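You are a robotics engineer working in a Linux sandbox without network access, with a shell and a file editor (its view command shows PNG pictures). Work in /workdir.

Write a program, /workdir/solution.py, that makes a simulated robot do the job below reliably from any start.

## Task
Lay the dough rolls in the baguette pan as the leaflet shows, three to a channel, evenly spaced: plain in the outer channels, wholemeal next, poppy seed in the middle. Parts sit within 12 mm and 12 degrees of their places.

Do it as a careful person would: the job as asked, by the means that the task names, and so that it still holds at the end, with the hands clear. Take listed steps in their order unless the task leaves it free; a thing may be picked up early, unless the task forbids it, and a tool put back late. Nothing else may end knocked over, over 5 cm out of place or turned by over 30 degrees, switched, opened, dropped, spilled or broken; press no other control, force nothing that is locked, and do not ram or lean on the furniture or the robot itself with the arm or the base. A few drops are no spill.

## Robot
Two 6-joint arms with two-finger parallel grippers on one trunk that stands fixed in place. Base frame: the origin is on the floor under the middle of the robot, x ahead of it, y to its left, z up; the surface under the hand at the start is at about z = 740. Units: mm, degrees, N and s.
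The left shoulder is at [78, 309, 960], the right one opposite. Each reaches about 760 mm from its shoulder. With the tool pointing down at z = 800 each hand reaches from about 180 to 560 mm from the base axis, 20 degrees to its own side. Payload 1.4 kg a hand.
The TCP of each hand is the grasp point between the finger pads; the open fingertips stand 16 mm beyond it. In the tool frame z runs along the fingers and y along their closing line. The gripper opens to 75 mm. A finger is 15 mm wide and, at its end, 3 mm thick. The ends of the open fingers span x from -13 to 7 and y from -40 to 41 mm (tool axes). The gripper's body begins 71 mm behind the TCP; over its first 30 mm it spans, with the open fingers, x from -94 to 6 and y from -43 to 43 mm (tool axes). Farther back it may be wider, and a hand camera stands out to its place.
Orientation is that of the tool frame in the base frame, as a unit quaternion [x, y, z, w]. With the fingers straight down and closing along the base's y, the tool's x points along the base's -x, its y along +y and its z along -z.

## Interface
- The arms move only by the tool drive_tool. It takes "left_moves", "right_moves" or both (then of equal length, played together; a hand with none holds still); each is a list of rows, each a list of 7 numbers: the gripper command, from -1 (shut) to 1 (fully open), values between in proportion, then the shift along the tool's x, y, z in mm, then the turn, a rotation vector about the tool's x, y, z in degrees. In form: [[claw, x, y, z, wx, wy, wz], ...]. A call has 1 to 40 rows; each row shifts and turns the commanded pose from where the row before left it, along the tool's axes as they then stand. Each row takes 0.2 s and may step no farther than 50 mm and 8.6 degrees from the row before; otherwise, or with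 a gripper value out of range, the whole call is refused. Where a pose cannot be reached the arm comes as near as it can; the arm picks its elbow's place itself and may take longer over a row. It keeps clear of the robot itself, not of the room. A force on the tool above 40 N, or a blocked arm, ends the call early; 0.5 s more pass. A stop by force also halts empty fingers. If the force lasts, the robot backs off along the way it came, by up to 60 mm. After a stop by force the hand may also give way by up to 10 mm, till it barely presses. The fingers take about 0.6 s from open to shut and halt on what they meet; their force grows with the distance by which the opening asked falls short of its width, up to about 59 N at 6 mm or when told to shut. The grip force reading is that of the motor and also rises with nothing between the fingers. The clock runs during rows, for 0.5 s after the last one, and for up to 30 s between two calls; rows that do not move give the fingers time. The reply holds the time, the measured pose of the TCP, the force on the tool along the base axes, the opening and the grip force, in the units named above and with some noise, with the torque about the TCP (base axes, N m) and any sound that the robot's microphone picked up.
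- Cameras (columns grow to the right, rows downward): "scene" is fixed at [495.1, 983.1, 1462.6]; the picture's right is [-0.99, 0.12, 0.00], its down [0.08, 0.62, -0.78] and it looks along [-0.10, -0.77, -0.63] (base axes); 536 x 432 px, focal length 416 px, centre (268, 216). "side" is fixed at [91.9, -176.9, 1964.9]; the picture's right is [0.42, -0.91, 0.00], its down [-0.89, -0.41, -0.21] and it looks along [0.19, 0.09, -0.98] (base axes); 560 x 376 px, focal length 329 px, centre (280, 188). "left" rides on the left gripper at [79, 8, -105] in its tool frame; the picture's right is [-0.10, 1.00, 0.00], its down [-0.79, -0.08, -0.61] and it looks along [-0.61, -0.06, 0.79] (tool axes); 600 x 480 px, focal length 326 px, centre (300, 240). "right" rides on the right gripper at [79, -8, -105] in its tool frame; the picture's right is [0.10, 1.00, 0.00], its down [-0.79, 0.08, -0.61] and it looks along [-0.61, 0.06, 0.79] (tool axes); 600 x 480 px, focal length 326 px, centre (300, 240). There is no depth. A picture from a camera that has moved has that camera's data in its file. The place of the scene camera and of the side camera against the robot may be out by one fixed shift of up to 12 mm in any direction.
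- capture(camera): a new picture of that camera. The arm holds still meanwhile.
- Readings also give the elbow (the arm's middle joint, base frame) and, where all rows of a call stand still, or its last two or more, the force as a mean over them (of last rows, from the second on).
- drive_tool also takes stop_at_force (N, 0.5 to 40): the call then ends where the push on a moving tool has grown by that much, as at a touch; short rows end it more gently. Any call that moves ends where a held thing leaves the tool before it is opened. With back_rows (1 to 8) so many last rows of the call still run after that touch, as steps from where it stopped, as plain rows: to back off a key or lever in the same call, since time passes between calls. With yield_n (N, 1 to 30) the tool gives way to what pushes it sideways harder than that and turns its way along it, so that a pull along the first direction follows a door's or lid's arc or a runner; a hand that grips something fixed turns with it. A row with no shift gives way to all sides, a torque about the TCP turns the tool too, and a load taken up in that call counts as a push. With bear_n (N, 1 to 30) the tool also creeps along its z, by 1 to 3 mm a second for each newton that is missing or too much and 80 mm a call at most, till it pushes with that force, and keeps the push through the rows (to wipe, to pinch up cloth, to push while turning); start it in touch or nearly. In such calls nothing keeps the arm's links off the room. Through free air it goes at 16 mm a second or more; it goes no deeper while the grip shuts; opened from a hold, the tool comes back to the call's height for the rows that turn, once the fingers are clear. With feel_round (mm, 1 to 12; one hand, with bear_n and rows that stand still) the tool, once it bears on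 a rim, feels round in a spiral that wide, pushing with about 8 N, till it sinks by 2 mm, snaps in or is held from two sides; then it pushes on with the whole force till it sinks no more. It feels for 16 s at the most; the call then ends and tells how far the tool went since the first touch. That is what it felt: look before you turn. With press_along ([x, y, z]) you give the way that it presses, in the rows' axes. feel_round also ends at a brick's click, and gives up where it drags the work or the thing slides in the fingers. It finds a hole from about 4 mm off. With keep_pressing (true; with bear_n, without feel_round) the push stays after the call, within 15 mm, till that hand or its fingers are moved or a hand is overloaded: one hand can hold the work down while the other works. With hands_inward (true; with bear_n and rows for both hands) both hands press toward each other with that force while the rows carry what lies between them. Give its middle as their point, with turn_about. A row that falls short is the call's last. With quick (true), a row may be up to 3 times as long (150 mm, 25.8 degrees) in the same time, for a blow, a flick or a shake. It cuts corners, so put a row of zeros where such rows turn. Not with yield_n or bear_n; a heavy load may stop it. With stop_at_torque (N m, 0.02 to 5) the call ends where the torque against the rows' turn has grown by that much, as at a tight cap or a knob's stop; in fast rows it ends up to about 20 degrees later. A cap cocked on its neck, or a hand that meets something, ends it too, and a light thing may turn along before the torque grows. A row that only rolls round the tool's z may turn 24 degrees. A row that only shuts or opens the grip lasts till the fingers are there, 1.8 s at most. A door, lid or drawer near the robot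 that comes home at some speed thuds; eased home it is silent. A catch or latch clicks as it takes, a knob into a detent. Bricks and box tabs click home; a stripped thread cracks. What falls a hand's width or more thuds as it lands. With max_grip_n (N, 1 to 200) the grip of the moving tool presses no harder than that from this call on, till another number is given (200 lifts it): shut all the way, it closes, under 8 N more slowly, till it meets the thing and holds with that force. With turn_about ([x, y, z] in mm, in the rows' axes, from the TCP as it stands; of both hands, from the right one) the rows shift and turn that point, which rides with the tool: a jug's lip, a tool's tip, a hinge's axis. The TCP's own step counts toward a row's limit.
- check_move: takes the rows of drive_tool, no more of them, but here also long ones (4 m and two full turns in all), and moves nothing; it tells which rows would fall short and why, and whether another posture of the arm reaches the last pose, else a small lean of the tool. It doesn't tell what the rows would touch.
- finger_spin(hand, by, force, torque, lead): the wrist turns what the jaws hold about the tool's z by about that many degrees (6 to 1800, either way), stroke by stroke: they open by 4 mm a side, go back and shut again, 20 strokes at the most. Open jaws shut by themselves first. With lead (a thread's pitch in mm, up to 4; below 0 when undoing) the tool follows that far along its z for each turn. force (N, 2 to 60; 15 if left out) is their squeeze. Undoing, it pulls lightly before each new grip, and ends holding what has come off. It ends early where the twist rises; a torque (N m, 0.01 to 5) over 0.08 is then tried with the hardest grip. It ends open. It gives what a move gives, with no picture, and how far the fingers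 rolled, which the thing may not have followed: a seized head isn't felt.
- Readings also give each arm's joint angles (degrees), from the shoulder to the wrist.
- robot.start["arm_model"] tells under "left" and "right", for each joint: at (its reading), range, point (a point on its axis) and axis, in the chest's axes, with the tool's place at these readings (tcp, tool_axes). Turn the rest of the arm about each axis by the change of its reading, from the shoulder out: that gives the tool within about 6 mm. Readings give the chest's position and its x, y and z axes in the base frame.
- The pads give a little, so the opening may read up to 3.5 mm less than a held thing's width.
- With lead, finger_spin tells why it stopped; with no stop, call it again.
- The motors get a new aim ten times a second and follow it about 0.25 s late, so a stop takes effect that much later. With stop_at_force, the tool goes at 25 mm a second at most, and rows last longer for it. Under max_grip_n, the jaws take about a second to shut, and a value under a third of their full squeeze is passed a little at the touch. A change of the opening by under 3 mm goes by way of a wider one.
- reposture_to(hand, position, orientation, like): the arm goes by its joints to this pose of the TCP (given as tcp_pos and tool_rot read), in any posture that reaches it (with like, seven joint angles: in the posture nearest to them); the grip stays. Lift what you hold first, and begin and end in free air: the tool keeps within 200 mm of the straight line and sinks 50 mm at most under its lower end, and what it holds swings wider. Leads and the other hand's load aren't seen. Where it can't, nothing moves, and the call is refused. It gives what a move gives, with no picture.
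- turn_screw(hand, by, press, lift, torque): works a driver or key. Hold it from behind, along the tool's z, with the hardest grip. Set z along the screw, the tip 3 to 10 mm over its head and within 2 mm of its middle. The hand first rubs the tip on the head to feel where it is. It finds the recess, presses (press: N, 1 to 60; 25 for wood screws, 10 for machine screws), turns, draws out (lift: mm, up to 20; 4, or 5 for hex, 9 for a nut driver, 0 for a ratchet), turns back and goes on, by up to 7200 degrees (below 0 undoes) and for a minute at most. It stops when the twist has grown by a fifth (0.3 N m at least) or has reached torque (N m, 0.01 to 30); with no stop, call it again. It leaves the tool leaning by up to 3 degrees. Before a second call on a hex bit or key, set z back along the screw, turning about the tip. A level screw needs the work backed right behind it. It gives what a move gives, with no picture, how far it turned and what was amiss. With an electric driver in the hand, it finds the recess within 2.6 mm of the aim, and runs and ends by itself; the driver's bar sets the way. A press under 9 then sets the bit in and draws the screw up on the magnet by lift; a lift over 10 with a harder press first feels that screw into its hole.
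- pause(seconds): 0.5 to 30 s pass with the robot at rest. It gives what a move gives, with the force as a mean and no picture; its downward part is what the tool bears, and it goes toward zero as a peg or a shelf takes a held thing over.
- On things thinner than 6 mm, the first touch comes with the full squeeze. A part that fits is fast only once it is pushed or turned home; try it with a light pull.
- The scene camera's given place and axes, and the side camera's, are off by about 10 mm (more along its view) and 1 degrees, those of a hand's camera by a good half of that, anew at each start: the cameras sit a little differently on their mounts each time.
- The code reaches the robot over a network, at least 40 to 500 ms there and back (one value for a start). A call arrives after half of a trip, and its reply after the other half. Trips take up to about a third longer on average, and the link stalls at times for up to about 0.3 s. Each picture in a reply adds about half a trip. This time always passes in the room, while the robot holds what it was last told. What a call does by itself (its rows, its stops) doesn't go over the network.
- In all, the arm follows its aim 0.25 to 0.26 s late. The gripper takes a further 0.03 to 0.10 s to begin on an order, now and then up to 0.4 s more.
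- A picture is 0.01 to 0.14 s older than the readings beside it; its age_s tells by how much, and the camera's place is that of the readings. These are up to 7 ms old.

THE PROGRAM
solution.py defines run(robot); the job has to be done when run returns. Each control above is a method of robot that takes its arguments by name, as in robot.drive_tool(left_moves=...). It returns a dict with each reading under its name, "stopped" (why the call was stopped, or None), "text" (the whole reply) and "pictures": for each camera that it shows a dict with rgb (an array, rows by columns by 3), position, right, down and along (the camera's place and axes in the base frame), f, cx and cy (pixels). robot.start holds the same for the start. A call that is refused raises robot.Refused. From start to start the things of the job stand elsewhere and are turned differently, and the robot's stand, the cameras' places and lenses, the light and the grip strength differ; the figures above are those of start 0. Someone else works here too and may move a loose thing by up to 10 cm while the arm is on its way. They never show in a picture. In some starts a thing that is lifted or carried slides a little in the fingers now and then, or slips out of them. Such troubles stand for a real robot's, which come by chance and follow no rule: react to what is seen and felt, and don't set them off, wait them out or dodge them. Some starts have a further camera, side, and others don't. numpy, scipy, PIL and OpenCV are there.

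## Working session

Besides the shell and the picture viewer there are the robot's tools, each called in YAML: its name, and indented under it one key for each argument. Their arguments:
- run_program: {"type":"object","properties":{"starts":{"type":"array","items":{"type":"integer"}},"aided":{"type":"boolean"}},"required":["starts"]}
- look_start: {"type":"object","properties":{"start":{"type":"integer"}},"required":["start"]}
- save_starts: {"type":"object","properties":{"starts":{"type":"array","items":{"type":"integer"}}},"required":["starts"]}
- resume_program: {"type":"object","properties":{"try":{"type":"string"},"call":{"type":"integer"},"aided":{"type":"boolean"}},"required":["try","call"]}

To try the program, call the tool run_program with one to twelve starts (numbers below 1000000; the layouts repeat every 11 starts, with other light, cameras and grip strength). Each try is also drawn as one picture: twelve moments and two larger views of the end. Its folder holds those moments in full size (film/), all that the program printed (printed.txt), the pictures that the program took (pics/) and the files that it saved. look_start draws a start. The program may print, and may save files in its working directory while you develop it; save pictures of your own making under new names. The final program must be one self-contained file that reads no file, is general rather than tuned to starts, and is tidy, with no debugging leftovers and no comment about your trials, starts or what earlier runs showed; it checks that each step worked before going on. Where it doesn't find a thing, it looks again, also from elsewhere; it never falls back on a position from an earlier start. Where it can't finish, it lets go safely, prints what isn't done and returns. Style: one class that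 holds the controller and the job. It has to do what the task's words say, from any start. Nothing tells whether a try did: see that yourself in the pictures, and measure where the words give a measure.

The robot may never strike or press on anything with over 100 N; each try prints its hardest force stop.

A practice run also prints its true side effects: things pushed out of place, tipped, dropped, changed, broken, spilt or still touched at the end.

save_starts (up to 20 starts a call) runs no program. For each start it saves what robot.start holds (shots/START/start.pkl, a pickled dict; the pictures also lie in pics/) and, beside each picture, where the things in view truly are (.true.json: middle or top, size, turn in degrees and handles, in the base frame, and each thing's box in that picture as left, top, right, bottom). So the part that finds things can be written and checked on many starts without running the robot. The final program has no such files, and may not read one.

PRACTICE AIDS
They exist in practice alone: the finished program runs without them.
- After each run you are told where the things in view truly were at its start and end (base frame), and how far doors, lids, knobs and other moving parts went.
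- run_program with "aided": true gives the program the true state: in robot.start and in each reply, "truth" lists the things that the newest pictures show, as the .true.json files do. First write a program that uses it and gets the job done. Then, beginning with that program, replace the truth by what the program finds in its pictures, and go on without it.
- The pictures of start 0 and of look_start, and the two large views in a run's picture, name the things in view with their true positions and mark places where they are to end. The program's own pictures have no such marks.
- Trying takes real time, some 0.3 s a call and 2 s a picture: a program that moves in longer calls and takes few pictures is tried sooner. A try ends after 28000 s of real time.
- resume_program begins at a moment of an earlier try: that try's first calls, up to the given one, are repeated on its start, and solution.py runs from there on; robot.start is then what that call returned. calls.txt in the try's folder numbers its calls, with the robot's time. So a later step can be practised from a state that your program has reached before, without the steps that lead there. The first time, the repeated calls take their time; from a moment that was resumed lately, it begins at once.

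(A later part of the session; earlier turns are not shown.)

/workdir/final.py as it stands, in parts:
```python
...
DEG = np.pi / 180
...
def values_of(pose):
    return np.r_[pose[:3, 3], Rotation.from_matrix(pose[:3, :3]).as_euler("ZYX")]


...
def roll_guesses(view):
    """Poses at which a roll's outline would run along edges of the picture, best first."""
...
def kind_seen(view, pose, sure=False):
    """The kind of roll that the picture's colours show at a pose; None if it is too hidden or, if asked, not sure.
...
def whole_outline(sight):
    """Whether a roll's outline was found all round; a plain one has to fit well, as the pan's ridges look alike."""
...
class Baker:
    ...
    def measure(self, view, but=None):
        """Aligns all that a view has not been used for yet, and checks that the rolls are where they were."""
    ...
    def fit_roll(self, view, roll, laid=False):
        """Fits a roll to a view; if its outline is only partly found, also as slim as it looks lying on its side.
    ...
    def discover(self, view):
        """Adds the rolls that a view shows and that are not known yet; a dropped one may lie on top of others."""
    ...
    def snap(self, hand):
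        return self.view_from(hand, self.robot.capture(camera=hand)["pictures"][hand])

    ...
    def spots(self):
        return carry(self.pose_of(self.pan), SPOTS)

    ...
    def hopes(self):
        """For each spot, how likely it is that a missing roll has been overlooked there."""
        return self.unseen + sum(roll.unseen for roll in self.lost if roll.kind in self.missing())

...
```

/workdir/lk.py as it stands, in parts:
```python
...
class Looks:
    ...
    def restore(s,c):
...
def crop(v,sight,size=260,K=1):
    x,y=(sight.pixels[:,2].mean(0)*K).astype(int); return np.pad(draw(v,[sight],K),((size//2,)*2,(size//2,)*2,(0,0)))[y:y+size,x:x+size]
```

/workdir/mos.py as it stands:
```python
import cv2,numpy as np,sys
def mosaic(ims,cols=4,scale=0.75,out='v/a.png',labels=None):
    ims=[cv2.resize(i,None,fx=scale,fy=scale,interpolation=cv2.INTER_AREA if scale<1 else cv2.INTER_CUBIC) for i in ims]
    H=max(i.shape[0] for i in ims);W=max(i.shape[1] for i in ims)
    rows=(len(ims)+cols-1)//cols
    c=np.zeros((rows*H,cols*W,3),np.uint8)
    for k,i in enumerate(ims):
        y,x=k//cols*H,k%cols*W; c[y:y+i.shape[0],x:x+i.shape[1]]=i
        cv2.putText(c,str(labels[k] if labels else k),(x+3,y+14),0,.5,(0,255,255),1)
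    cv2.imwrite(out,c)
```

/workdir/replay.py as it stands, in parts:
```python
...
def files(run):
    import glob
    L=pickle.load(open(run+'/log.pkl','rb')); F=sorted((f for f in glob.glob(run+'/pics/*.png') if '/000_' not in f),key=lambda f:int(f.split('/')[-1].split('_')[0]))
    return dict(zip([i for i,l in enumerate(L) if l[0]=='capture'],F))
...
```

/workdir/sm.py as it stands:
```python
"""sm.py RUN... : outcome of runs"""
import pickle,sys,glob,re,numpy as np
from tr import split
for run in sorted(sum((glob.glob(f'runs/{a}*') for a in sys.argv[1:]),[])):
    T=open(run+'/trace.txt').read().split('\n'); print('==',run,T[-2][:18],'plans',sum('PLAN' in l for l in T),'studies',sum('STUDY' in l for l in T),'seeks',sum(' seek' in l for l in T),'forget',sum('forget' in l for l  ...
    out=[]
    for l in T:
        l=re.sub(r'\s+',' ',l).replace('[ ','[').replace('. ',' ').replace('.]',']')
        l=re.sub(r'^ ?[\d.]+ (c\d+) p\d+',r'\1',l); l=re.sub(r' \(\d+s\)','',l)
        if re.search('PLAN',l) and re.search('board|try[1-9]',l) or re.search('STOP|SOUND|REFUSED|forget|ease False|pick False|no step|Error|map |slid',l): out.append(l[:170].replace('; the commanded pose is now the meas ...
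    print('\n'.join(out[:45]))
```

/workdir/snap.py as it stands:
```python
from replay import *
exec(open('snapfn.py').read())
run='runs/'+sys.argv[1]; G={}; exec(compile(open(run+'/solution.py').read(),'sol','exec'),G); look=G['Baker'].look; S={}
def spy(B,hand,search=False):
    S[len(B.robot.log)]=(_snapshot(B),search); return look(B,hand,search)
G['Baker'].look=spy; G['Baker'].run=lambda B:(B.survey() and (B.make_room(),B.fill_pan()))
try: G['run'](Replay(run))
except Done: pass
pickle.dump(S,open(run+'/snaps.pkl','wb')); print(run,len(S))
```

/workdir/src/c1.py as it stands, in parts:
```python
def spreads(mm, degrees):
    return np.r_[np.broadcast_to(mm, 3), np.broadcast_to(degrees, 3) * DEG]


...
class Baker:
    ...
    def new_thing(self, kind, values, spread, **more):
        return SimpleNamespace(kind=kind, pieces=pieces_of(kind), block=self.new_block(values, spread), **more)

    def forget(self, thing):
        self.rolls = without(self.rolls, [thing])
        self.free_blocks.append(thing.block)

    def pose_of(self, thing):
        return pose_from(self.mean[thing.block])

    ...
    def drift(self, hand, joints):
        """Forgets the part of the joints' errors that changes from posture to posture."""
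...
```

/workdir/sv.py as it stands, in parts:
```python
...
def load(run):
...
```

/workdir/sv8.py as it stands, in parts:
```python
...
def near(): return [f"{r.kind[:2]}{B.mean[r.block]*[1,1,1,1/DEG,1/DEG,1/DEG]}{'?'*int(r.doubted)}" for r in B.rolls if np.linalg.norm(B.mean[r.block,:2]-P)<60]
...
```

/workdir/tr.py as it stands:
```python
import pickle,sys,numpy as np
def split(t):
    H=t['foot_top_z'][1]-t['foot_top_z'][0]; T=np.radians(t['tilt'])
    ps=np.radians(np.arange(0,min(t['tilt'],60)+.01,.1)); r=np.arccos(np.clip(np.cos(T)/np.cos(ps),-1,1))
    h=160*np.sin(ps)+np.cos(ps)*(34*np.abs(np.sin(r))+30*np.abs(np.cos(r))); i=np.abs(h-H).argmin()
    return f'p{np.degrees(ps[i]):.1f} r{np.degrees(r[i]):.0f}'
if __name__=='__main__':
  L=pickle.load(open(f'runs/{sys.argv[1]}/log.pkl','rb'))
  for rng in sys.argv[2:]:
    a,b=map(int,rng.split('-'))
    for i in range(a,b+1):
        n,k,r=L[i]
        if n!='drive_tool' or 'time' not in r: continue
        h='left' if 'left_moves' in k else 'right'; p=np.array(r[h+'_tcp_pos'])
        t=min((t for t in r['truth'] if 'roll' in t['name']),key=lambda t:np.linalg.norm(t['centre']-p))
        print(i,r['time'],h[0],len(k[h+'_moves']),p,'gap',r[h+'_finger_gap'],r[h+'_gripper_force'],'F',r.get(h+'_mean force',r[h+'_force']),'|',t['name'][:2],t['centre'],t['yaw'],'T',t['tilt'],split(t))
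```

```bash
cd /workdir && sed -n '135,182p;344,390p' runs/039_start62/trace.txt | cut -c1-210
```

```text
 424.9 c229 p58 PLAN left po[694. 539. 758.] y83 p5 t-0(0.98) |err[-4.9  0.7  3.2] y-3 T21 -> board try0 cost7.9 s-38 lean28 pitch2 depth0.6 gap52 slide5 elbow35 (0s)
 435.4 c232 p59   look l n15 [fi90 po63* pa0 bo100] po[694. 539. 758.] y84 p5 t0(0.98) |err[-4.9  0.6  3.2] y-2 T21
 437.4 c234 p60   look l n15 [fi88 po60* bo100] po[695. 541. 756.] y86 p3 t-0(0.98) |err[-4.2  3.4  2.1] y0 T21
 448.8 c239 p60   ease True miss[4.4 1.1 8.1] [689.4 505.8 780.3] lean29 pitch4 F[-4.3 -1.5  5. ]
 451.6 c240 p60   gap 0 -> 25.6
 451.6 c240 p60   pick True gap 25.6
   STOP call 241 stopped in row 5 (left hand): the held thing left the tool; the commanded pose is now the measured one 
 454.7 c243 p60   forget po[35.  0. 23.] y0 p-8 t-152(0.98) |err[-345.6   93.  -736.6] y-89 T5
 456.1 c244 p60   gap 75 -> 74.5
 456.1 c245 p61   look l n14 [fi92 bo18] pl[537. 283. 758.] y-90 p-1 t0(0.96) |err[-0.5  1.4 -1. ] y1 T3
 456.1 c245 p61 seek
 460.6 c247 p62   look l n14 [fi73 pl95* wh100 po100 pa97 bo77] pl[536. 283. 758.] y-90 p-1 t0(0.96) |err[-0.5  1.4 -1. ] y1 T3
 460.6 c247 p62 seek
 463.6 c249 p63   look l n15 [fi86 pa83 bo70] po[698. 538. 754.] y85 p1 t0(0.28) |err[-1.5  0.4 -0.4] y1 T20
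 463.6 c249 p63 STUDY po[698. 538. 754.] y85 p1 t0(0.28) |err[-1.5  0.4 -0.4] y1 T20 (0s)
 468.5 c251 p64   look l n15 [fi76 po68* bo96] po[698. 539. 755.] y85 p2 t0(0.34) |err[-1.5  0.6  0.3] y1 T20
 468.5 c251 p64   studied from -56 r216 found 0.68 share 1.00 -> 0:0.34 144:0.22 28:0.12 | err[-1.5  0.6  0.3] y1 T20
 468.5 c251 p64 PLAN left po[698. 539. 755.] y85 p2 t0(0.34) |err[-1.5  0.6  0.3] y1 T20 -> board try1 cost50.4 s-48 lean32 pitch-2 depth-0.9 gap41 slide6 elbow44 (1s)
 473.3 c253 p65   look l n15 [fi88 po95* pa0 bo83] po[698. 539. 755.] y85 p2 t0(0.34) |err[-1.6  0.5  0.4] y1 T20
 475.4 c255 p66   look l n15 [fi86 po96* bo0] po[699. 538. 755.] y85 p2 t0(0.34) |err[-1.4  0.4  0.3] y1 T20
 482.0 c260 p66   ease True miss[3.1 3.7 8.9] [688.2 495.7 779.8] lean32 pitch-1 F[-3.9 -0.4  3.5]
 484.4 c261 p66   gap 0 -> 23.1
 484.4 c261 p66   pick True gap 23.1
   STOP call 262 stopped in row 6 (left hand): the held thing left the tool; the commanded pose is now the measured one 
 487.7 c264 p66   forget po[49.  0. 22.] y0 p-1 t-149(0.34) |err[-332.2   93.  -737.3] y-89 T5
 489.1 c265 p66   gap 75 -> 74.8
 489.1 c266 p67   look l n14 [fi86 bo38] pl[537. 283. 758.] y-90 p-1 t0(0.96) |err[-0.5  1.4 -1. ] y1 T3
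 489.1 c266 p67 seek
 492.8 c268 p68   look l n14 [fi82 pl85* wh93 po100 pa100 bo80] pl[537. 283. 758.] y-90 p-1 t-0(0.96) |err[-0.5  1.4 -1. ] y1 T3
 492.8 c268 p68 seek
 495.9 c270 p69   look l n15 [fi90 pa100 bo78] pl[537. 283. 758.] y-90 p-1 t0(0.96) |err[-0.5  1.4 -1. ] y1 T3
 495.9 c270 p69 STUDY po[698. 537. 754.] y85 p1 t0(0.28) |err[-1.1  2.  -0.6] y1 T31 (0s)
 500.0 c272 p70   look l n15 [fi88 po78* bo93] po[698. 537. 754.] y85 p3 t0(0.37) |err[-0.9  1.8 -0.2] y1 T31
 500.0 c272 p70   studied from -52 r236 found 0.78 share 1.00 -> 0:0.37 144:0.27 -52:0.06 | err[-0.9  1.8 -0.2] y1 T31
 500.0 c272 p70 PLAN left po[698. 537. 754.] y85 p3 t0(0.37) |err[-0.9  1.8 -0.2] y1 T31 -> board try2 cost49.7 s-48 lean32 pitch-3 depth-0.2 gap41 slide6 elbow43 (1s)
 504.0 c274 p71   look l n15 [fi85 po85* pa0 bo87] po[697. 536. 754.] y85 p3 t-0(0.37) |err[-1.6  1.5 -0.2] y1 T31
 505.9 c276 p72   look l n15 [fi89 po82* bo0] po[697. 536. 754.] y85 p3 t0(0.37) |err[-1.7  1.3 -0.2] y1 T31
 511.8 c280 p72   ease True miss[3.5 2.4 7.7] [688.1 492.5 778.7] lean33 pitch-3 F[-5.7  0.   4.7]
 514.2 c281 p72   gap 0 -> 24.0
 514.2 c281 p72   pick True gap 24.0
   STOP call 282 stopped in row 8 (left hand): the held thing left the tool; the commanded pose is now the measured one 
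 517.9 c284 p72   forget po[48.  0. 19.] y0 p-1 t-148(0.37) |err[-332.8   93.  -740.5] y-89 T5
 519.3 c285 p72   gap 75 -> 74.7
 519.3 c286 p73   look l n14 [fi86 bo100] pl[537. 283. 758.] y-90 p-1 t0(0.96) |err[-0.5  1.4 -1. ] y1 T3
 519.3 c286 p73 seek
 522.9 c288 p74   look l n15 [fi80 wh96 pl95* po50 pa100 bo100] pl[537. 283. 758.] y-90 p-1 t0(0.96) |err[-0.5  1.4 -1. ] y1 T3
 522.9 c288 p74 STUDY wh[352. 553. 766.] y94 p-0 t-0(0.84) |err[-1.3  0.5  0.4] y-0 T1 (0s)
 527.9 c290 p75   look l n15 [fi69 wh76* po41 pa100 bo32] wh[352. 553. 766.] y94 p-0 t-156(0.86) |err[-1.3  0.5  0.3] y-0 T1
 883.9 c495 p132   gap 37 -> 37.5
 885.3 c496 p132   back T3 at [223.0, 94.0, 761.0] tool [224.5 101.  776.7] F[-1.7 -2.2 -1.5]
 887.1 c498 p133   look r n15 [fi77 pl98* wh100 pl89 po100 wh60 pa63] pl[222.  95. 759.] y88 p-0 t0(0.93) |err[-0.9  0.5  0.1] y1 T3
 887.1 c498 p133 STUDY po[731. 520. 755.] y85 p-1 t0(0.25) |err[ 0.3  2.  -0.8] y-3 T162 (0s)
 896.9 c501 p134   forget po[732. 520. 754.] y85 p-2 t0(0.25) |err[ 0.7  2.1 -1.3] y-3 T162
 896.9 c501 p134   look l n14 [fi80 po24? bo61] pl[537. 283. 758.] y-90 p-1 t0(0.96) |err[-1.2  1.2 -1.1] y2 T3
 896.9 c501 p134 no step (0s); rolls 14 todo [8]
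 896.9 c501 p134 seek
 901.7 c503 p135   look l n15 [fi90 bo93] po[732. 520. 755.] y86 p-0 t-0(0.29) |err[ 0.5  1.6 -1.1] y-2 T162
 901.7 c503 p135 PLAN left po[732. 520. 755.] y86 p-0 t-0(0.29) |err[ 0.5  1.6 -1.1] y-2 T162 -> board try3 cost45.9 s-39 lean36 pitch13 depth4.0 gap44 slide4 elbow36 (0s)
 904.8 c505 p136   look l n15 [fi78 po98* pa17 bo90] po[732. 520. 754.] y86 p-1 t0(0.35) |err[ 0.9  1.7 -1.5] y-2 T162
 906.7 c507 p137   look l n15 [fi84 po100* bo100] po[732. 520. 754.] y86 p-2 t0(0.36) |err[ 1.1  1.9 -1.7] y-2 T162
 914.6 c513 p137   ease True miss[ 5.6 -2.3  8.8] [728.4 478.5 770.6] lean37 pitch16 F[ 3.5 -3.2  5.4]
 916.7 c514 p137   gap 0 -> 27.5
 916.7 c514 p137   pick True gap 27.5
 919.1 c516 p138   look l n15 [fi81 po30* pa0 bo18] po[682. 496. 797.] y89 p-1 t1(0.36) |err[  1.4 -13.3   2.7] y-4 T160
 925.5 c519 p139   look l n15 [fi83 po57* bo95] po[407. 530. 788.] y-170 p-11 t5(0.36) |err[9.7 3.2 1.5] y4 T154
 931.2 c523 p140   look l n15 [fi87 po58* pa100 bo97] po[415. 531. 794.] y-176 p-2 t4(0.36) |err[15.8  3.2  0.2] y6 T154
 936.9 c527 p140   ease True miss[ 0.5 -0.1 -0.1] [431.1 541.4 786.7] lean32 pitch2 F[-4.3 -1.9  2.8]
 938.3 c528 p140   back T163 at [396.0, 549.0, 766.0] tool [432.5 542.  788.5] F[ 0.2  0.6 -1.5]
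 940.5 c530 p141   look l n15 [fi88 po57* pl42 pa50 bo56] po[399. 552. 764.] y-179 p-5 t0(0.37) |err[ 2.4  3.2 -3.8] y0 T162
 940.5 c530 p141 STUDY po[399. 552. 764.] y-179 p-5 t0(0.37) |err[ 2.4  3.2 -3.8] y0 T162 (0s)
 944.5 c532 p142   look l n15 [fi76 po98* wh100 wh25 pl80 pa100 bo2] po[395. 550. 768.] y-179 p-5 t0(0.66) |err[-1.7  1.1  0.1] y0 T162
 944.5 c532 p142   studied from 50 r172 found 0.98 share 1.00 -> 0:0.66 108:0.10 -84:0.07 | err[-1.7  1.1  0.1] y0 T162
 944.5 c532 p142 STUDY po[395. 550. 768.] y-179 p-5 t0(0.66) |err[-1.7  1.1  0.1] y0 T162 (0s)
 948.1 c534 p143   look l n15 [fi86 po98* po12 pa100 bo52] po[395. 550. 768.] y-179 p-5 t0(0.82) |err[-1.6  0.9  0.2] y0 T162
 948.1 c534 p143   studied from 6 r204 found 0.98 share 1.00 -> 0:0.83 -152:0.08 32:0.05 | err[-1.6  0.9  0.2] y0 T162
 948.1 c534 p143 PLAN left po[395. 550. 768.] y-179 p-5 t0(0.82) |err[-1.6  0.9  0.2] y0 T162 -> 8 try4 cost2.6 s0 lean-0 pitch5 depth3.2 gap55 slide0 elbow70 (0s)
 951.1 c536 p144   look l n15 [fi92 po92* wh88 pl72 pa100 bo62] po[395. 550. 768.] y-179 p-5 t0(0.83) |err[-1.8  0.9  0.1] y0 T162
 953.1 c538 p145   look l n15 [fi92 po94* pl70 pa100 bo50] po[395. 550. 768.] y-179 p-5 t0(0.83) |err[-2.   0.9  0. ] y0 T162
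 956.1 c540 p145   ease True miss[ 0.3 -0.1  0.9] [396.5 549.8 781.3] lean0 pitch5 F[-0.6 -0.4  1.5]
 959.1 c541 p145   gap 0 -> 31.0
 959.1 c541 p145   pick True gap 31.0
 961.3 c543 p146   look l n15 [fi81 po86* wh88 pl72 pa24 bo100] po[399. 551. 835.] y-179 p-4 t0(0.83) |err[-2.1 -0.8 -0.5] y-1 T162
 967.6 c546 p147   look l n15 [fi75 po96* wh100 wh72 pl91 pl94 pl63 pl33 pa75] po[376.  91. 794.] y90 p-1 t1(0.83) |err[-1.   0.6 -3.1] y-0 T163
 972.4 c549 p147   ease True miss[-1.   0.4 -0.8] [377.6  95.1 773.8] lean0 pitch0 F[-0.3  0.7 -1.6]
 972.4 c549 p147   seat0 T163 at [378.0, 96.0, 759.0] tool [377.6  95.1 773.8] F[-0.3  0.7 -1.6]
 977.6 c550 p147   pressed T164 at [379.0, 95.0, 759.0] tool [377.2  95.1 772.6] F[-3.5  2.3  2.9]
 977.6 c550 p147   seat1 T164 at [379.0, 95.0, 759.0] tool [377.2  95.1 772.6] F[-3.5  2.3  2.9]
 978.6 c551 p147   gap 36 -> 35.9
 980.0 c552 p147   back T163 at [379.0, 94.0, 759.0] tool [379.2  94.2 775.9] F[ 0.6 -1.5 -1.5]
 981.8 c554 p148   look l n15 [fi77 po71* wh100 wh98 pl94 pl97 po55 pl38 pl29 pa75] po[378.  95. 759.] y90 p-0 t-0(0.83) |err[-0.6  1.4 -1.3] y0 T163
 981.8 c554 p148 no step (0s); rolls 15 todo []
 981.8 c554 p148 inspect
 984.4 c556 p149   look l n15 [fi71 po85* wh86 wh95 pl64 pl100 po61 wh93 pl69 pa100] po[378. 285. 759.] y90 p-2 t0(0.96) |err[-1.5  0.7 -0.6] y1 T2
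 994.4 c559 p150   look r n15 [fi87 wh97* po75 pl79 wh95 pl80 wh84 po74 pl75 wh69 pl75 wh86 po100 wh75 pa79] wh[459. -94. 759.] y-92 p-2 t0(0.97) |err[-0.3 -0.5 -0.6] y0 T4
1003.0 c562 p151   look l n15 [fi80 wh93* wh97 po55 po87 pl85 wh92 wh97 pl94 pl82 pa52] wh[300. 286. 759.] y91 p-2 t0(0.96) |err[-1.1  0.2 -0.1] y1 T4
```

```bash
cd /workdir && python3 crop.py 039_start62 395 550 527 530 532 534 537 && cat off.py replay.py snapfn.py | head -80
```

```text
import pickle,sys,time,glob,os
os.environ['OMP_NUM_THREADS']=os.environ['OPENBLAS_NUM_THREADS']='1'
exec(''.join(open(f'src/{f}.py').read() for f in open('src/order').read().split()))
from mos import mosaic
np.set_printoptions(precision=1,suppress=True,linewidth=190)
def shots(run):
    L=pickle.load(open(run+'/log.pkl','rb')); B=Baker(SimpleNamespace(start=L[0][2])); out=[]; note=None
    for n,k,r in L:
        if 'left_tcp_pos' in r: B.reply=r
        if n=='note': note=k
        if n=='capture' and k['camera'] in SIDES:
            v=B.view_from(k['camera'],r['pictures'][k['camera']]); v.note=note; v.reply=B.reply; out.append(v)
    return B,out
def draw(v,sights,K=1):
    im=np.clip((v.rgb[...,::-1]/255)**.75*270,0,255).astype(np.uint8); im=cv2.resize(im,None,fx=K,fy=K).copy()
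    for s in sights:
        for p,ok in zip(s.pixels[:,2],s.found): cv2.circle(im,tuple(np.round((p+.5)*K-.5).astype(int).tolist()),1,(0,255,0) if ok else (0,0,255),-1)
    return im
def kind_of(t): return [k for k in KINDS if k in t['name']][0]
def axis_of(t):
    return np.array(t['centre'],float)-[0,0,1.7*np.cos(t['tilt']*DEG)]
def show(B,v,K=1):
    S=B.sight(v,[v.fingers,*B.things()])
    for s in S:
        m,st=nearest_edges(edge_scores(v,s.thing.kind,s.pixels,s.normals,7),1.5); s.found=(np.abs(m)<1.5)&(st>.45)
    return draw(v,S,K)
import os,pickle,sys
os.environ['OMP_NUM_THREADS']=os.environ['OPENBLAS_NUM_THREADS']='1'
import cv2
def files(run):
    import glob
    L=pickle.load(open(run+'/log.pkl','rb')); F=sorted((f for f in glob.glob(run+'/pics/*.png') if '/000_' not in f),key=lambda f:int(f.split('/')[-1].split('_')[0]))
    return dict(zip([i for i,l in enumerate(L) if l[0]=='capture'],F))
class Done(BaseException): pass
class Replay:
    replay=True
    class Refused(Exception): pass
    def __init__(s,run,upto=None):
        s.L=pickle.load(open(run+'/log.pkl','rb')); s.start=s.L[0][2]; s.i=0; s.files=files(run); s.upto=upto or len(s.L)-1
    def __getattr__(s,name):
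        def call(**kw):
            if s.i>=s.upto: raise Done()
            s.i+=1; n,k,r=s.L[s.i]
            if n!=name: print('diverged at',s.i); raise Done()
            if 'refused' in r: raise s.Refused(r['refused'])
            for c,p in r.get('pictures',{}).items(): p['rgb']=cv2.imread(s.files[s.i])[...,::-1].copy()
            return r
        return call
def replay(run,upto=None,code=None):
    """Replays a run up to a call with its own code; returns the namespace."""
    G={}; src=open(code or run+'/solution.py').read()
    exec(compile(src,'sol','exec'),G); G['Baker'].run=lambda B:(B.survey() and (B.make_room(),B.fill_pan()))
    try: G['run'](Replay(run,upto))
    except Done: pass
    return G
def _snapshot(B):
    import copy
    memo = {id(a.open_view): None for a in B.arms.values()}
    for t in B.things() + B.lost: memo[id(t.pieces)] = t.pieces
    return copy.deepcopy({k: v for k, v in B.__dict__.items() if k not in ('robot', 'last_view', 'reply', 'rng')}, memo)
```

View /workdir/crop.png

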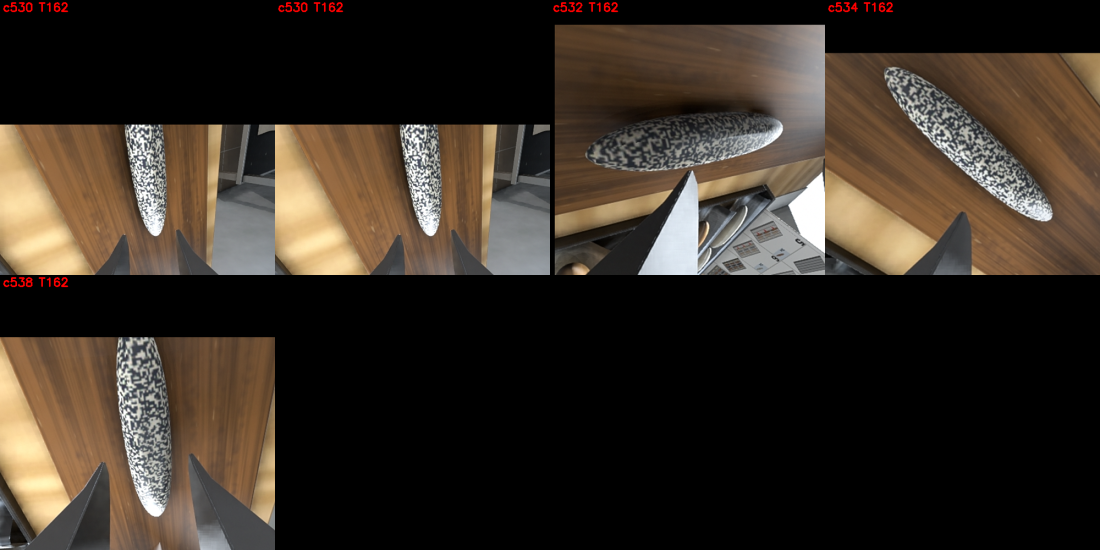

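```bash
cd /workdir && cat > vw.py <<'EOF'
"""vw.py RUN x y : the pictures in which the true roll near x,y is listed, best first"""
exec(open('off.py').read())
from replay import files
run='runs/'+sys.argv[1]; x,y=map(float,sys.argv[2:4]); L=pickle.load(open(run+'/log.pkl','rb')); F=files(run)
for c in F:
    n,k,r=L[c]; T=[t for t in r['truth'] if 'roll' in t['name'] and np.hypot(t['centre'][0]-x,t['centre'][1]-y)<15]
    if not T: continue
    p=r['pictures'][k['camera']]; d=np.array(p['position'])-T[0]['centre']; rg=np.linalg.norm(d)
    u=-d@np.array([p['right'],p['down'],p['along']]).T; px=u[:2]/u[2]*p['f']+[p['cx'],p['cy']]
    if rg<480: print(c,k['camera'][0],'range',round(rg),'steep',round(d[2]/rg,2),'px',px.round(),T[0]['tilt'])
EOF
python3 vw.py 039_start58 666 326 | head -50; (python3 snap.py 039_start58 > /tmp/s58.txt 2>&1 &)
```

```text
9 l range 480 steep 0.76 px [176. 155.] 31
11 l range 435 steep 0.76 px [ 54. -18.] 31
13 l range 410 steep 0.72 px [205. 189.] 31
29 l range 444 steep 0.45 px [-311436.  363029.] 31
61 l range 423 steep 0.86 px [239. 239.] 31
71 l range 369 steep 0.78 px [98. 97.] 31
79 l range 364 steep 0.68 px [-26. 118.] 31
81 l range 430 steep 0.49 px [354. 381.] 31
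83 l range 411 steep 0.4 px [363. 419.] 31
88 l range 425 steep 0.48 px [358. 382.] 31
91 l range 292 steep 0.54 px [114. 303.] 31
99 l range 311 steep 0.63 px [142. 266.] 31
115 r range 431 steep 0.33 px [-89. 900.] 31
124 r range 444 steep 0.41 px [-158. 1135.] 31
142 r range 468 steep 0.24 px [153. 315.] 31
156 l range 468 steep 0.42 px [-1083.  -355.] 31
158 l range 451 steep 0.35 px [-1637.  -486.] 31
164 l range 467 steep 0.42 px [-1052.  -339.] 31
167 l range 344 steep 0.47 px [ 29. 307.] 31
174 l range 359 steep 0.55 px [ 62. 266.] 31
230 r range 474 steep 0.31 px [ 65. 386.] 31
241 l range 473 steep 0.51 px [-244. -402.] 31
243 l range 328 steep 0.65 px [424. 343.] 31
245 l range 304 steep 0.58 px [442. 376.] 31
250 l range 319 steep 0.66 px [439. 338.] 31
253 l range 388 steep 0.42 px [-86. 307.] 31
261 l range 409 steep 0.5 px [-37. 276.] 31
328 l range 403 steep 0.39 px [-2720.  3583.] 31
335 l range 419 steep 0.48 px [ 10522. -12212.] 31
337 l range 195 steep 0.45 px [ 58. 143.] 31
339 l range 145 steep 0.97 px [ 410. -285.] 31
341 l range 106 steep 0.94 px [ 391. -610.] 31
350 l range 148 steep 0.94 px [ 331. -319.] 31
353 l range 414 steep 0.3 px [153. 277.] 31
361 l range 437 steep 0.36 px [165. 255.] 31
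363 l range 271 steep 0.31 px [-474.  -38.] 31
365 l range 320 steep 0.41 px [-5784. -6153.] 31
367 l range 475 steep 0.24 px [242. 257.] 31
369 l range 284 steep 0.7 px [582. 476.] 31
371 l range 394 steep 0.51 px [125. 339.] 31
373 l range 374 steep 0.43 px [110. 381.] 31
381 l range 389 steep 0.51 px [131. 341.] 31
384 l range 468 steep 0.34 px [-142.  313.] 31
445 l range 430 steep 0.38 px [-693. -433.] 31
447 l range 406 steep 0.31 px [-1118.  -632.] 31
452 l range 431 steep 0.38 px [-686. -432.] 31
455 l range 447 steep 0.29 px [11309. -1586.] 31
463 l range 469 steep 0.3 px [177. 316.] 31
479 l range 473 steep 0.71 px [ 650. -108.] 31
485 l range 469 steep 0.26 px [184. 306.] 31
```

```bash
cd /workdir && python3 vw.py 039_start58 666 326 | awk '$4<400 && $6>0.55' | tail -22;  python3 crop.py 039_start58 666 326 13 61 71 99 243 245 250 337
```

```text
71 l range 369 steep 0.78 px [98. 97.] 31
79 l range 364 steep 0.68 px [-26. 118.] 31
99 l range 311 steep 0.63 px [142. 266.] 31
243 l range 328 steep 0.65 px [424. 343.] 31
245 l range 304 steep 0.58 px [442. 376.] 31
250 l range 319 steep 0.66 px [439. 338.] 31
339 l range 145 steep 0.97 px [ 410. -285.] 31
341 l range 106 steep 0.94 px [ 391. -610.] 31
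350 l range 148 steep 0.94 px [ 331. -319.] 31
369 l range 284 steep 0.7 px [582. 476.] 31
645 l range 321 steep 0.93 px [428. 359.] 31
651 l range 362 steep 0.84 px [240. 291.] 31
689 l range 358 steep 0.84 px [278. -21.] 31
```

View /workdir/crop.png

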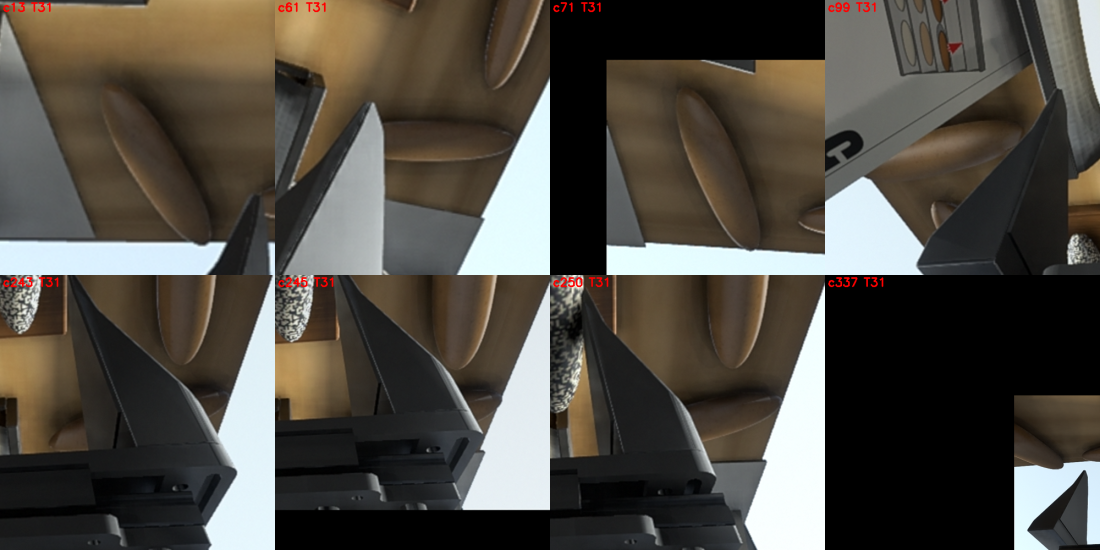

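```bash
cd /workdir && sleep 100; cat /tmp/s58.txt; cat > dsc.py <<'EOF'
"""dsc.py RUN x y CALL... : why discover takes or rejects the roll near x,y"""
exec(open('lk.py').read())
K=Looks(sys.argv[1]); x,y=map(float,sys.argv[2:4]); out=[]
for c in map(int,sys.argv[4:]):
    B,h,_=K.restore(c); v=B.snap(h); B.drift(h,v.joints); B.measure(v)
    t=min((t for t in K.L[c][2]['truth'] if 'roll' in t['name']),key=lambda t:np.hypot(t['centre'][0]-x,t['centre'][1]-y))
    G=roll_guesses(v); d=np.linalg.norm(G[:,:2,3]-t['centre'][:2],axis=1); near=np.flatnonzero(d<25)
    print(c,'guesses',len(G),'near ranks',near[:5],[values_of(G[i])[[0,1,3]]*[1,1,1/DEG] for i in near[:2]])
    fr=B.fit_roll
    def spy(view,roll,laid=False):
        s=fr(view,roll,laid); p=B.pose_of(roll)
        if s and np.linalg.norm(p[:2,3]-t['centre'][:2])<50:
            ends=[s.found[s.points[:,X]*k>45] for k in (1,-1)]
            print('   fit',roll.kind,p[:3,3],'found %.2f share %.2f'%(s.found.mean(),s.share),[f'{e.sum()}/{len(e)}' for e in ends],'whole',whole_outline(s),'kind',kind_seen(view,p),'strength',np.percentile(s.strengths,[10,25,50,75]).round(2).tolist(),'miss',np.percentile(np.abs(s.misses),[50,75,90]).round(2).tolist())
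            if not any(o[0]==c for o in out): out.append((c,crop(view,s,300,2)))
        return s
    B.fit_roll=spy; n=len(B.rolls); B.discover(v); print('   added',len(B.rolls)-n)
if out: cv2.imwrite('crop.png',np.hstack([o[1] for o in out]))
EOF
python3 dsc.py 039_start58 666 326 71 645 651
```

```text
Traceback (most recent call last):
  File "/workdir/dsc.py", line 3, in <module>
    K=Looks(sys.argv[1]); x,y=map(float,sys.argv[2:4]); out=[]
  File "<string>", line 7, in __init__
FileNotFoundError: [Errno 2] No such file or directory: 'runs/039_start58/snaps.pkl'
```

```bash
cd /workdir && while pgrep -f snap.py >/dev/null; do sleep 3; done; cat /tmp/s58.txt; python3 dsc.py 039_start58 666 326 71 645 651; (python3 snap.py 039_start62 > /tmp/s62.txt 2>&1 &) ; (python3 snap.py 039_start65 > /tmp/s65.txt 2>&1 &)
```

```text
runs/039_start58 197
71 guesses 3837 near ranks [ 26  34 142 166 186] [array([642., 324.,  18.]), array([642., 330.,  12.])]
   fit wholemeal [659.7 327.3 750.5] found 0.65 share 1.00 ['6/6', '4/12'] whole False kind wholemeal strength [0.38, 1.09, 1.62, 1.76] miss [0.4, 1.59, 2.22]
   fit wholemeal [652.7 327.9 754.1] found 0.62 share 1.00 ['6/7', '3/12'] whole False kind wholemeal strength [0.36, 0.68, 1.39, 1.67] miss [0.44, 1.67, 2.61]
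   added 0
645 guesses 891 near ranks [] []
   added 0
651 guesses 889 near ranks [888] [array([684., 330.,  48.])]
   added 0
```

```bash
cd /workdir && python3 - <<'EOF'
import cv2,numpy as np
from replay import files
F=files('runs/039_start58')
a=cv2.imread('crop.png')
im=np.hstack([cv2.imread(F[c]) for c in (645,651)])
pad=np.zeros((480,300,3),np.uint8); pad[:300]=a[:,:300]
cv2.imwrite('crop2.png',np.hstack([im,pad]))
EOF
```

```text
(no output)
```

View /workdir/crop2.png

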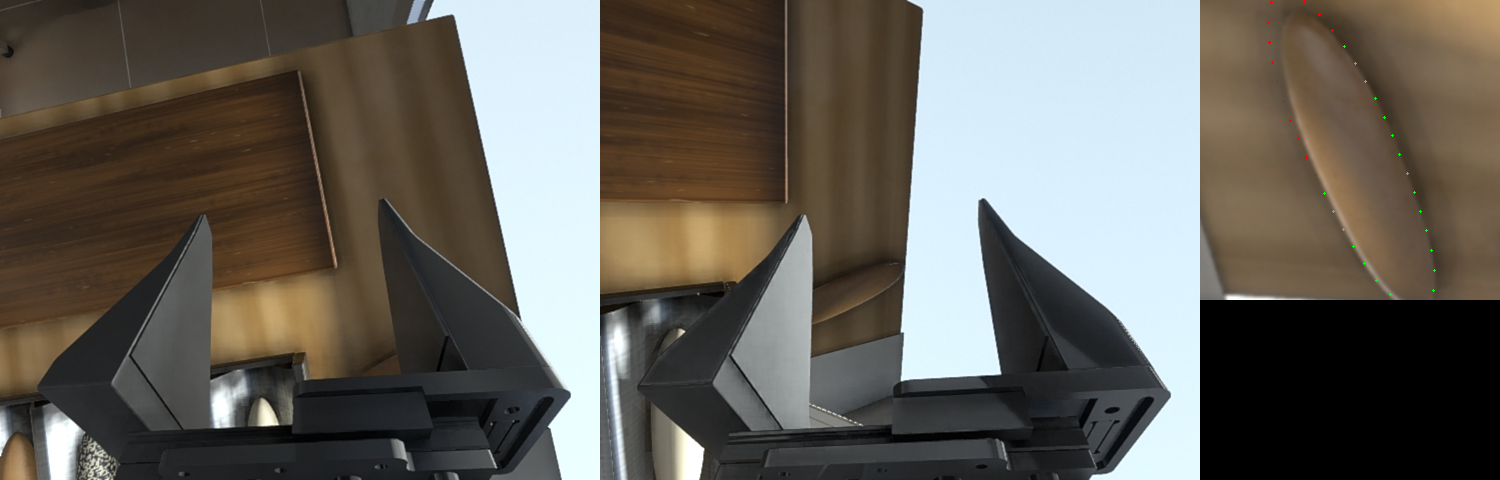

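```bash
cd /workdir && cat > hp.py <<'EOF'
exec(open('lk.py').read())
K=Looks(sys.argv[1]); out=[]
for c in map(int,sys.argv[2:]):
    c=min(K.S,key=lambda i:abs(i-c)); B,h,_=K.restore(c); H=np.log10(B.hopes()+1e-30); P=B.spots()
    im=np.zeros((380,650,3),np.uint8)
    for p,v in zip(P,H):
        g=int(np.clip((v+12)/12,0,1)*255); col=cv2.applyColorMap(np.uint8([[g]]),cv2.COLORMAP_JET)[0,0].tolist()
        cv2.circle(im,(int(325-p[1]/2),int(420-p[0]/2)),7,col,-1)
    cv2.putText(im,f'c{c} max {H.max():.1f} med {np.median(H):.1f} lost {[(r.kind,r.tries) for r in B.lost]}',(5,15),0,.45,(255,255,255),1)
    cv2.circle(im,(int(325-326/2),int(420-666/2)),10,(255,255,255),2); out.append(im)
cv2.imwrite('crop.png',np.vstack([np.hstack(out[:2]),np.hstack(out[2:])]))
EOF
python3 hp.py 039_start58 79 603 650 700
```

```text
(no output)
```

View /workdir/crop.png

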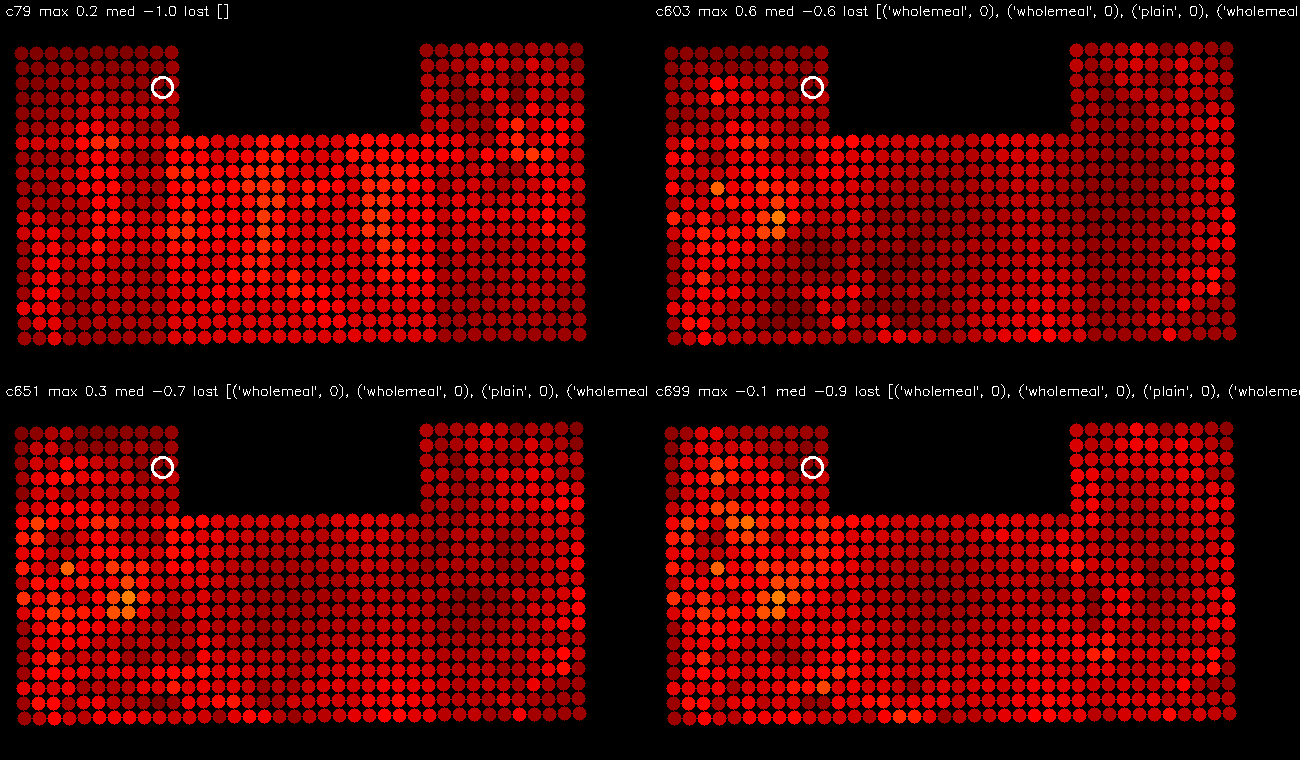

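```bash
cd /workdir && sed -n '/c619 /,+16p' runs/039_start65/trace.txt | cut -c1-200; python3 sm.py 039_start65 | grep -v "no step\|try0" | head -50
```

```text
1142.6 c619 p166   look l n15 [fi92 po93* pl100 wh100 pl100 pa53 bo87] po[558. 363. 766.] y-32 p0 t0(0.69) |err[0.6 1.1 0.5] y1 T1
1142.6 c619 p166   studied from 38 r334 found 1.00 share 1.00 -> 0:0.97 | err[1.3 0.4 0.3] y0 T3
1142.6 c619 p166 PLAN left pl[274. 365. 766.] y89 p0 t0(0.97) |err[1.3 0.4 0.3] y0 T3 -> 12 try1 cost2.9 s12 lean0 pitch0 depth-0.5 gap55 slide0 elbow137 (1s)
1149.5 c621 p167   look l n15 [fi95 pl100* pl100 bo63] pl[274. 365. 766.] y89 p0 t0(0.97) |err[1.3 0.4 0.4] y0 T3
1151.6 c623 p168   look l n15 [fi97 pl100* pl100 bo50] pl[274. 365. 766.] y89 p0 t0(0.97) |err[1.3 0.4 0.4] y0 T3
1157.1 c627 p168   ease True miss[-0.3 -1.1 -0.6] [274.1 376.3 781.6] lean-0 pitch-0 F[ 1.2  0.4 -0.4]
1159.8 c628 p168   gap 0 -> 31.8
1159.8 c628 p168   pick True gap 31.8
1161.8 c630 p169   look l n15 [fi86 pl100* pl100 bo48] pl[274. 366. 839.] y89 p0 t0(0.97) |err[0.7 0.7 1. ] y0 T3
1169.3 c633 p170   look l n15 [fi74 pl100* wh100 wh80 pa0] pl[271. 141. 795.] y-90 p0 t-1(0.97) |err[1.1 0.3 0.6] y0 T2
1176.8 c638 p170   ease True miss[-3.2  2.3 -1.5] [271.8 126.8 774.1] lean-1 pitch0 F[-0.5 -4.   0.7]
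1176.8 c638 p170   seat0 T14 at [269.0, 137.0, 763.0] tool [271.8 126.8 774.1] F[-0.5 -4.   0.7]
1181.8 c639 p170   pressed T15 at [268.0, 137.0, 763.0] tool [270.3 127.5 773.6] F[-4.4  1.9  1.5]
1181.8 c639 p170   seat1 T15 at [268.0, 137.0, 763.0] tool [270.3 127.5 773.6] F[-4.4  1.9  1.5]
1183.4 c640 p170   gap 36 -> 35.8
1184.6 c641 p170   back T21 at [267.0, 138.0, 761.0] tool [268.5 128.9 777.1] F[-0.7 -0.5 -2.2]
1186.4 c643 p171   look l n15 [fi85 pl60* wh82 wh83 pa0] pl[269. 141. 760.] y-90 p0 t0(0.95) |err[1.7 2.7 0.3] y1 T21
== runs/039_start65 1878.0 c1033 p281  plans 40 studies 60 seeks 10 forget 9 All rolls lie in their places.
c26 map pan [428.4 -55 ] y0.1 true [430.0, -55.0, 757.0] rolls 12
c103 PLAN right pl[541 -502 765] y89 p1 t0(0.92) |err[1 0.6 0.2] y0 T1 -> 2 try1 cost4.9 s29 lean4 pitch17 depth-1.2 gap54 slide0 elbow58
 STOP call 244 stopped in row 5 (right hand): the held thing left the tool 
c246 forget po[-6 0 23] y0 p42 t-144(0.40) |err[-435.1 -133 -736.3] y-89 T2
c256 PLAN right po[528 -499 768] y147 p-3 t-124(0.94) |err[2.6 0.6 -1.4] y-0 T128 -> board try1 cost38.7 s2 lean20 pitch-5 depth4.0 gap55 slide0 elbow45
c281 PLAN right po[483 -496 766] y152 p1 t-68(1.00) |err[1.1 0.2 -1.3] y-0 T66 -> board try2 cost13.7 s2 lean28 pitch-8 depth4.0 gap55 slide3 elbow69
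c312 PLAN right po[470 -502 766] y-120 p0 t0(0.88) |err[2.2 -0.1 0.3] y0 T1 -> board try3 cost9.2 s-2 lean4 pitch8 depth4.0 gap55 slide0 elbow67
c330 PLAN right po[438 -501 766] y90 p1 t0(0.88) |err[2.5 -0.8 0.3] y0 T1 -> 7 try4 cost1.1 s-14 lean0 pitch7 depth0.2 gap55 slide0 elbow70
c367 forget pl[587 133 759] y90 p1 t0(0.96) |err[7.8 -2.9 -0.4] y1 T5
c375 forget wh[765 433 758] y116 p-1 t0(0.25) |err[-2.1 -5.7 3 ] y16 T31
c394 ease False miss[3.2 3.9 30.5] [588.2 143.6 805.8] lean-5 pitch16 F[-8 3.9 9.3]
c409 forget po[427 135 759] y89 p-0 t-0(0.96) |err[7.5 1.7 0.2] y2 T2
c413 PLAN left wh[500 139 759] y88 p-3 t0(0.96) |err[2 -0.2 -0 ] y1 T2 -> board try1 cost41.8 s24 lean4 pitch-3 depth-0.6 gap54 slide8 elbow65
c425 forget po[683 236 762] y159 p0 t0(0.28) |err[0.1 0.2 6.1] y-1 T55
c435 forget po[423 120 763] y88 p6 t-0(0.11) |err[3.1 -13.3 3.9] y1 T2
c439 PLAN left wh[541 364 765] y-91 p-1 t0(0.96) |err[-0.3 0.6 -0.1] y-0 T1 -> 3 try2 cost1.8 s2 lean0 pitch7 depth-1.2 gap55 slide0 elbow61
c464 PLAN left po[424 133 764] y88 p0 t0(0.11) |err[3.8 -0.4 5 ] y1 T2 -> board try1 cost57.6 s-10 lean-8 pitch-8 depth4.0 gap55 slide7 elbow79
 STOP call 476 stopped in row 4 (left hand): the held thing left the tool 
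c478 forget po[7 0 29] y0 p5 t174(0.11) |err[-413.1 -133 -730.4] y-87 T2
c482 PLAN left po[424 129 760] y85 p1 t0(0.10) |err[1.8 -4 0.9] y-0 T15 -> board try2 cost60.5 s-0 lean8 pitch1 depth0.5 gap55 slide7 elbow86
c522 PLAN left wh[653 360 766] y88 p0 t-0(0.24) |err[0.3 1.3 0.4] y0 T1 -> board try1 cost78.5 s-2 lean-20 pitch-7 depth4.0 gap55 slide0 elbow41
c543 PLAN left wh[663 358 765] y89 p-0 t0(0.25) |err[0.2 1 -0 ] y1 T1 -> board try2 cost79.0 s-3 lean-20 pitch-15 depth4.0 gap55 slide1 elbow36
c591 forget wh[488 -34 781] y90 p-5 t-0(0.11) |err[-13.8 18.5 22.1] y1 T5
c619 PLAN left pl[274 365 766] y89 p0 t0(0.97) |err[1.3 0.4 0.3] y0 T3 -> 12 try1 cost2.9 s12 lean0 pitch0 depth-0.5 gap55 slide0 elbow137
c643 PLAN left po[684 237 758] y160 p-1 t140(0.59) |err[1.3 0.9 1.6] y0 T56 -> board try1 cost59.3 s-4 lean-0 pitch-39 depth4.0 gap55 slide0 elbow36
c674 PLAN left po[276 366 767] y-96 p0 t-76(0.85) |err[-0.5 -0.4 0.1] y0 T75 -> board try2 cost24.8 s22 lean-32 pitch-7 depth4.0 gap54 slide4 elbow112
c707 PLAN left po[285 366 765] y96 p0 t0(0.45) |err[1.1 -0.2 0.1] y0 T1 -> board try3 cost36.4 s14 lean4 pitch8 depth4.0 gap55 slide0 elbow130
c735 PLAN left po[277 368 765] y-90 p-0 t0(0.79) |err[1.3 -0.5 0.1] y0 T1 -> board try4 cost22.7 s0 lean-0 pitch0 depth4.0 gap55 slide0 elbow138
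c755 PLAN left po[273 366 766] y89 p0 t0(0.80) |err[1.4 -0.6 0.3] y0 T1 -> 6 try5 cost2.6 s7 lean0 pitch16 depth-0.5 gap55 slide0 elbow146
 STOP call 764 stopped in row 7 (left hand): the held thing left the tool 
c766 forget po[-11 0 12] y0 p-16 t180(0.80) |err[-277.8 -138 -747 ] y-89 T21
```

```bash
cd /workdir && cat > ds2.py <<'EOF'
exec(open('lk.py').read())
K=Looks('039_start58'); c=71
B,h,_=K.restore(c); v=B.snap(h); B.drift(h,v.joints); B.measure(v)
G=roll_guesses(v); d=np.linalg.norm(G[:,:2,3]-[660,326],axis=1)
for i in np.flatnonzero(d<25)[:14]: print(i,values_of(G[i])[[0,1,3]]*[1,1,1/DEG])
for x in (650,656,662,668,674):
    st=B.mean.copy(),B.cov.copy()
    roll=B.new_thing('wholemeal',[x,326,753.3,14*DEG,0,0],spreads([50,50,6],[20,5,.01]),tries=0,belief=None)
    s=B.fit_roll(v,roll); ends=[s.found[s.points[:,X]*k>45] for k in (1,-1)]
    print(x,B.mean[roll.block,:3],B.mean[roll.block,3:]/DEG,round(s.found.mean(),2),[f'{e.sum()}/{len(e)}' for e in ends],whole_outline(s)); B.forget(roll)
    B.mean[:len(st[0])]=st[0]; B.cov[:len(st[1]),:len(st[1])]=st[1]
EOF
python3 ds2.py
```

```text
26 [642. 324.  18.]
34 [642. 330.  12.]
47 [636. 324.  18.]
76 [636. 330.  12.]
142 [648. 330.  12.]
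166 [648. 324.  18.]
186 [660. 336.  18.]
192 [654. 330.  18.]
213 [636. 324.  12.]
238 [654. 330.  12.]
284 [648. 330.  18.]
346 [642. 330.  18.]
349 [660. 330.  12.]
568 [648. 306.  36.]
650 [664.4 328.3 748.3] [14.8  3.3  0. ] 0.86 ['6/6', '6/11'] True
656 [659.1 327.4 751.5] [15.6  1.8  0. ] 0.7 ['6/6', '6/12'] False
662 [666.8 328.8 746.7] [14.1  3.7  0. ] 1.0 ['6/6', '11/11'] True
668 [667.1 328.8 746.2] [14.2  3.6  0. ] 1.0 ['6/6', '11/11'] True
674 [667.9 328.7 745.5] [14.3  2.7  0. ] 1.0 ['6/6', '11/11'] True
```

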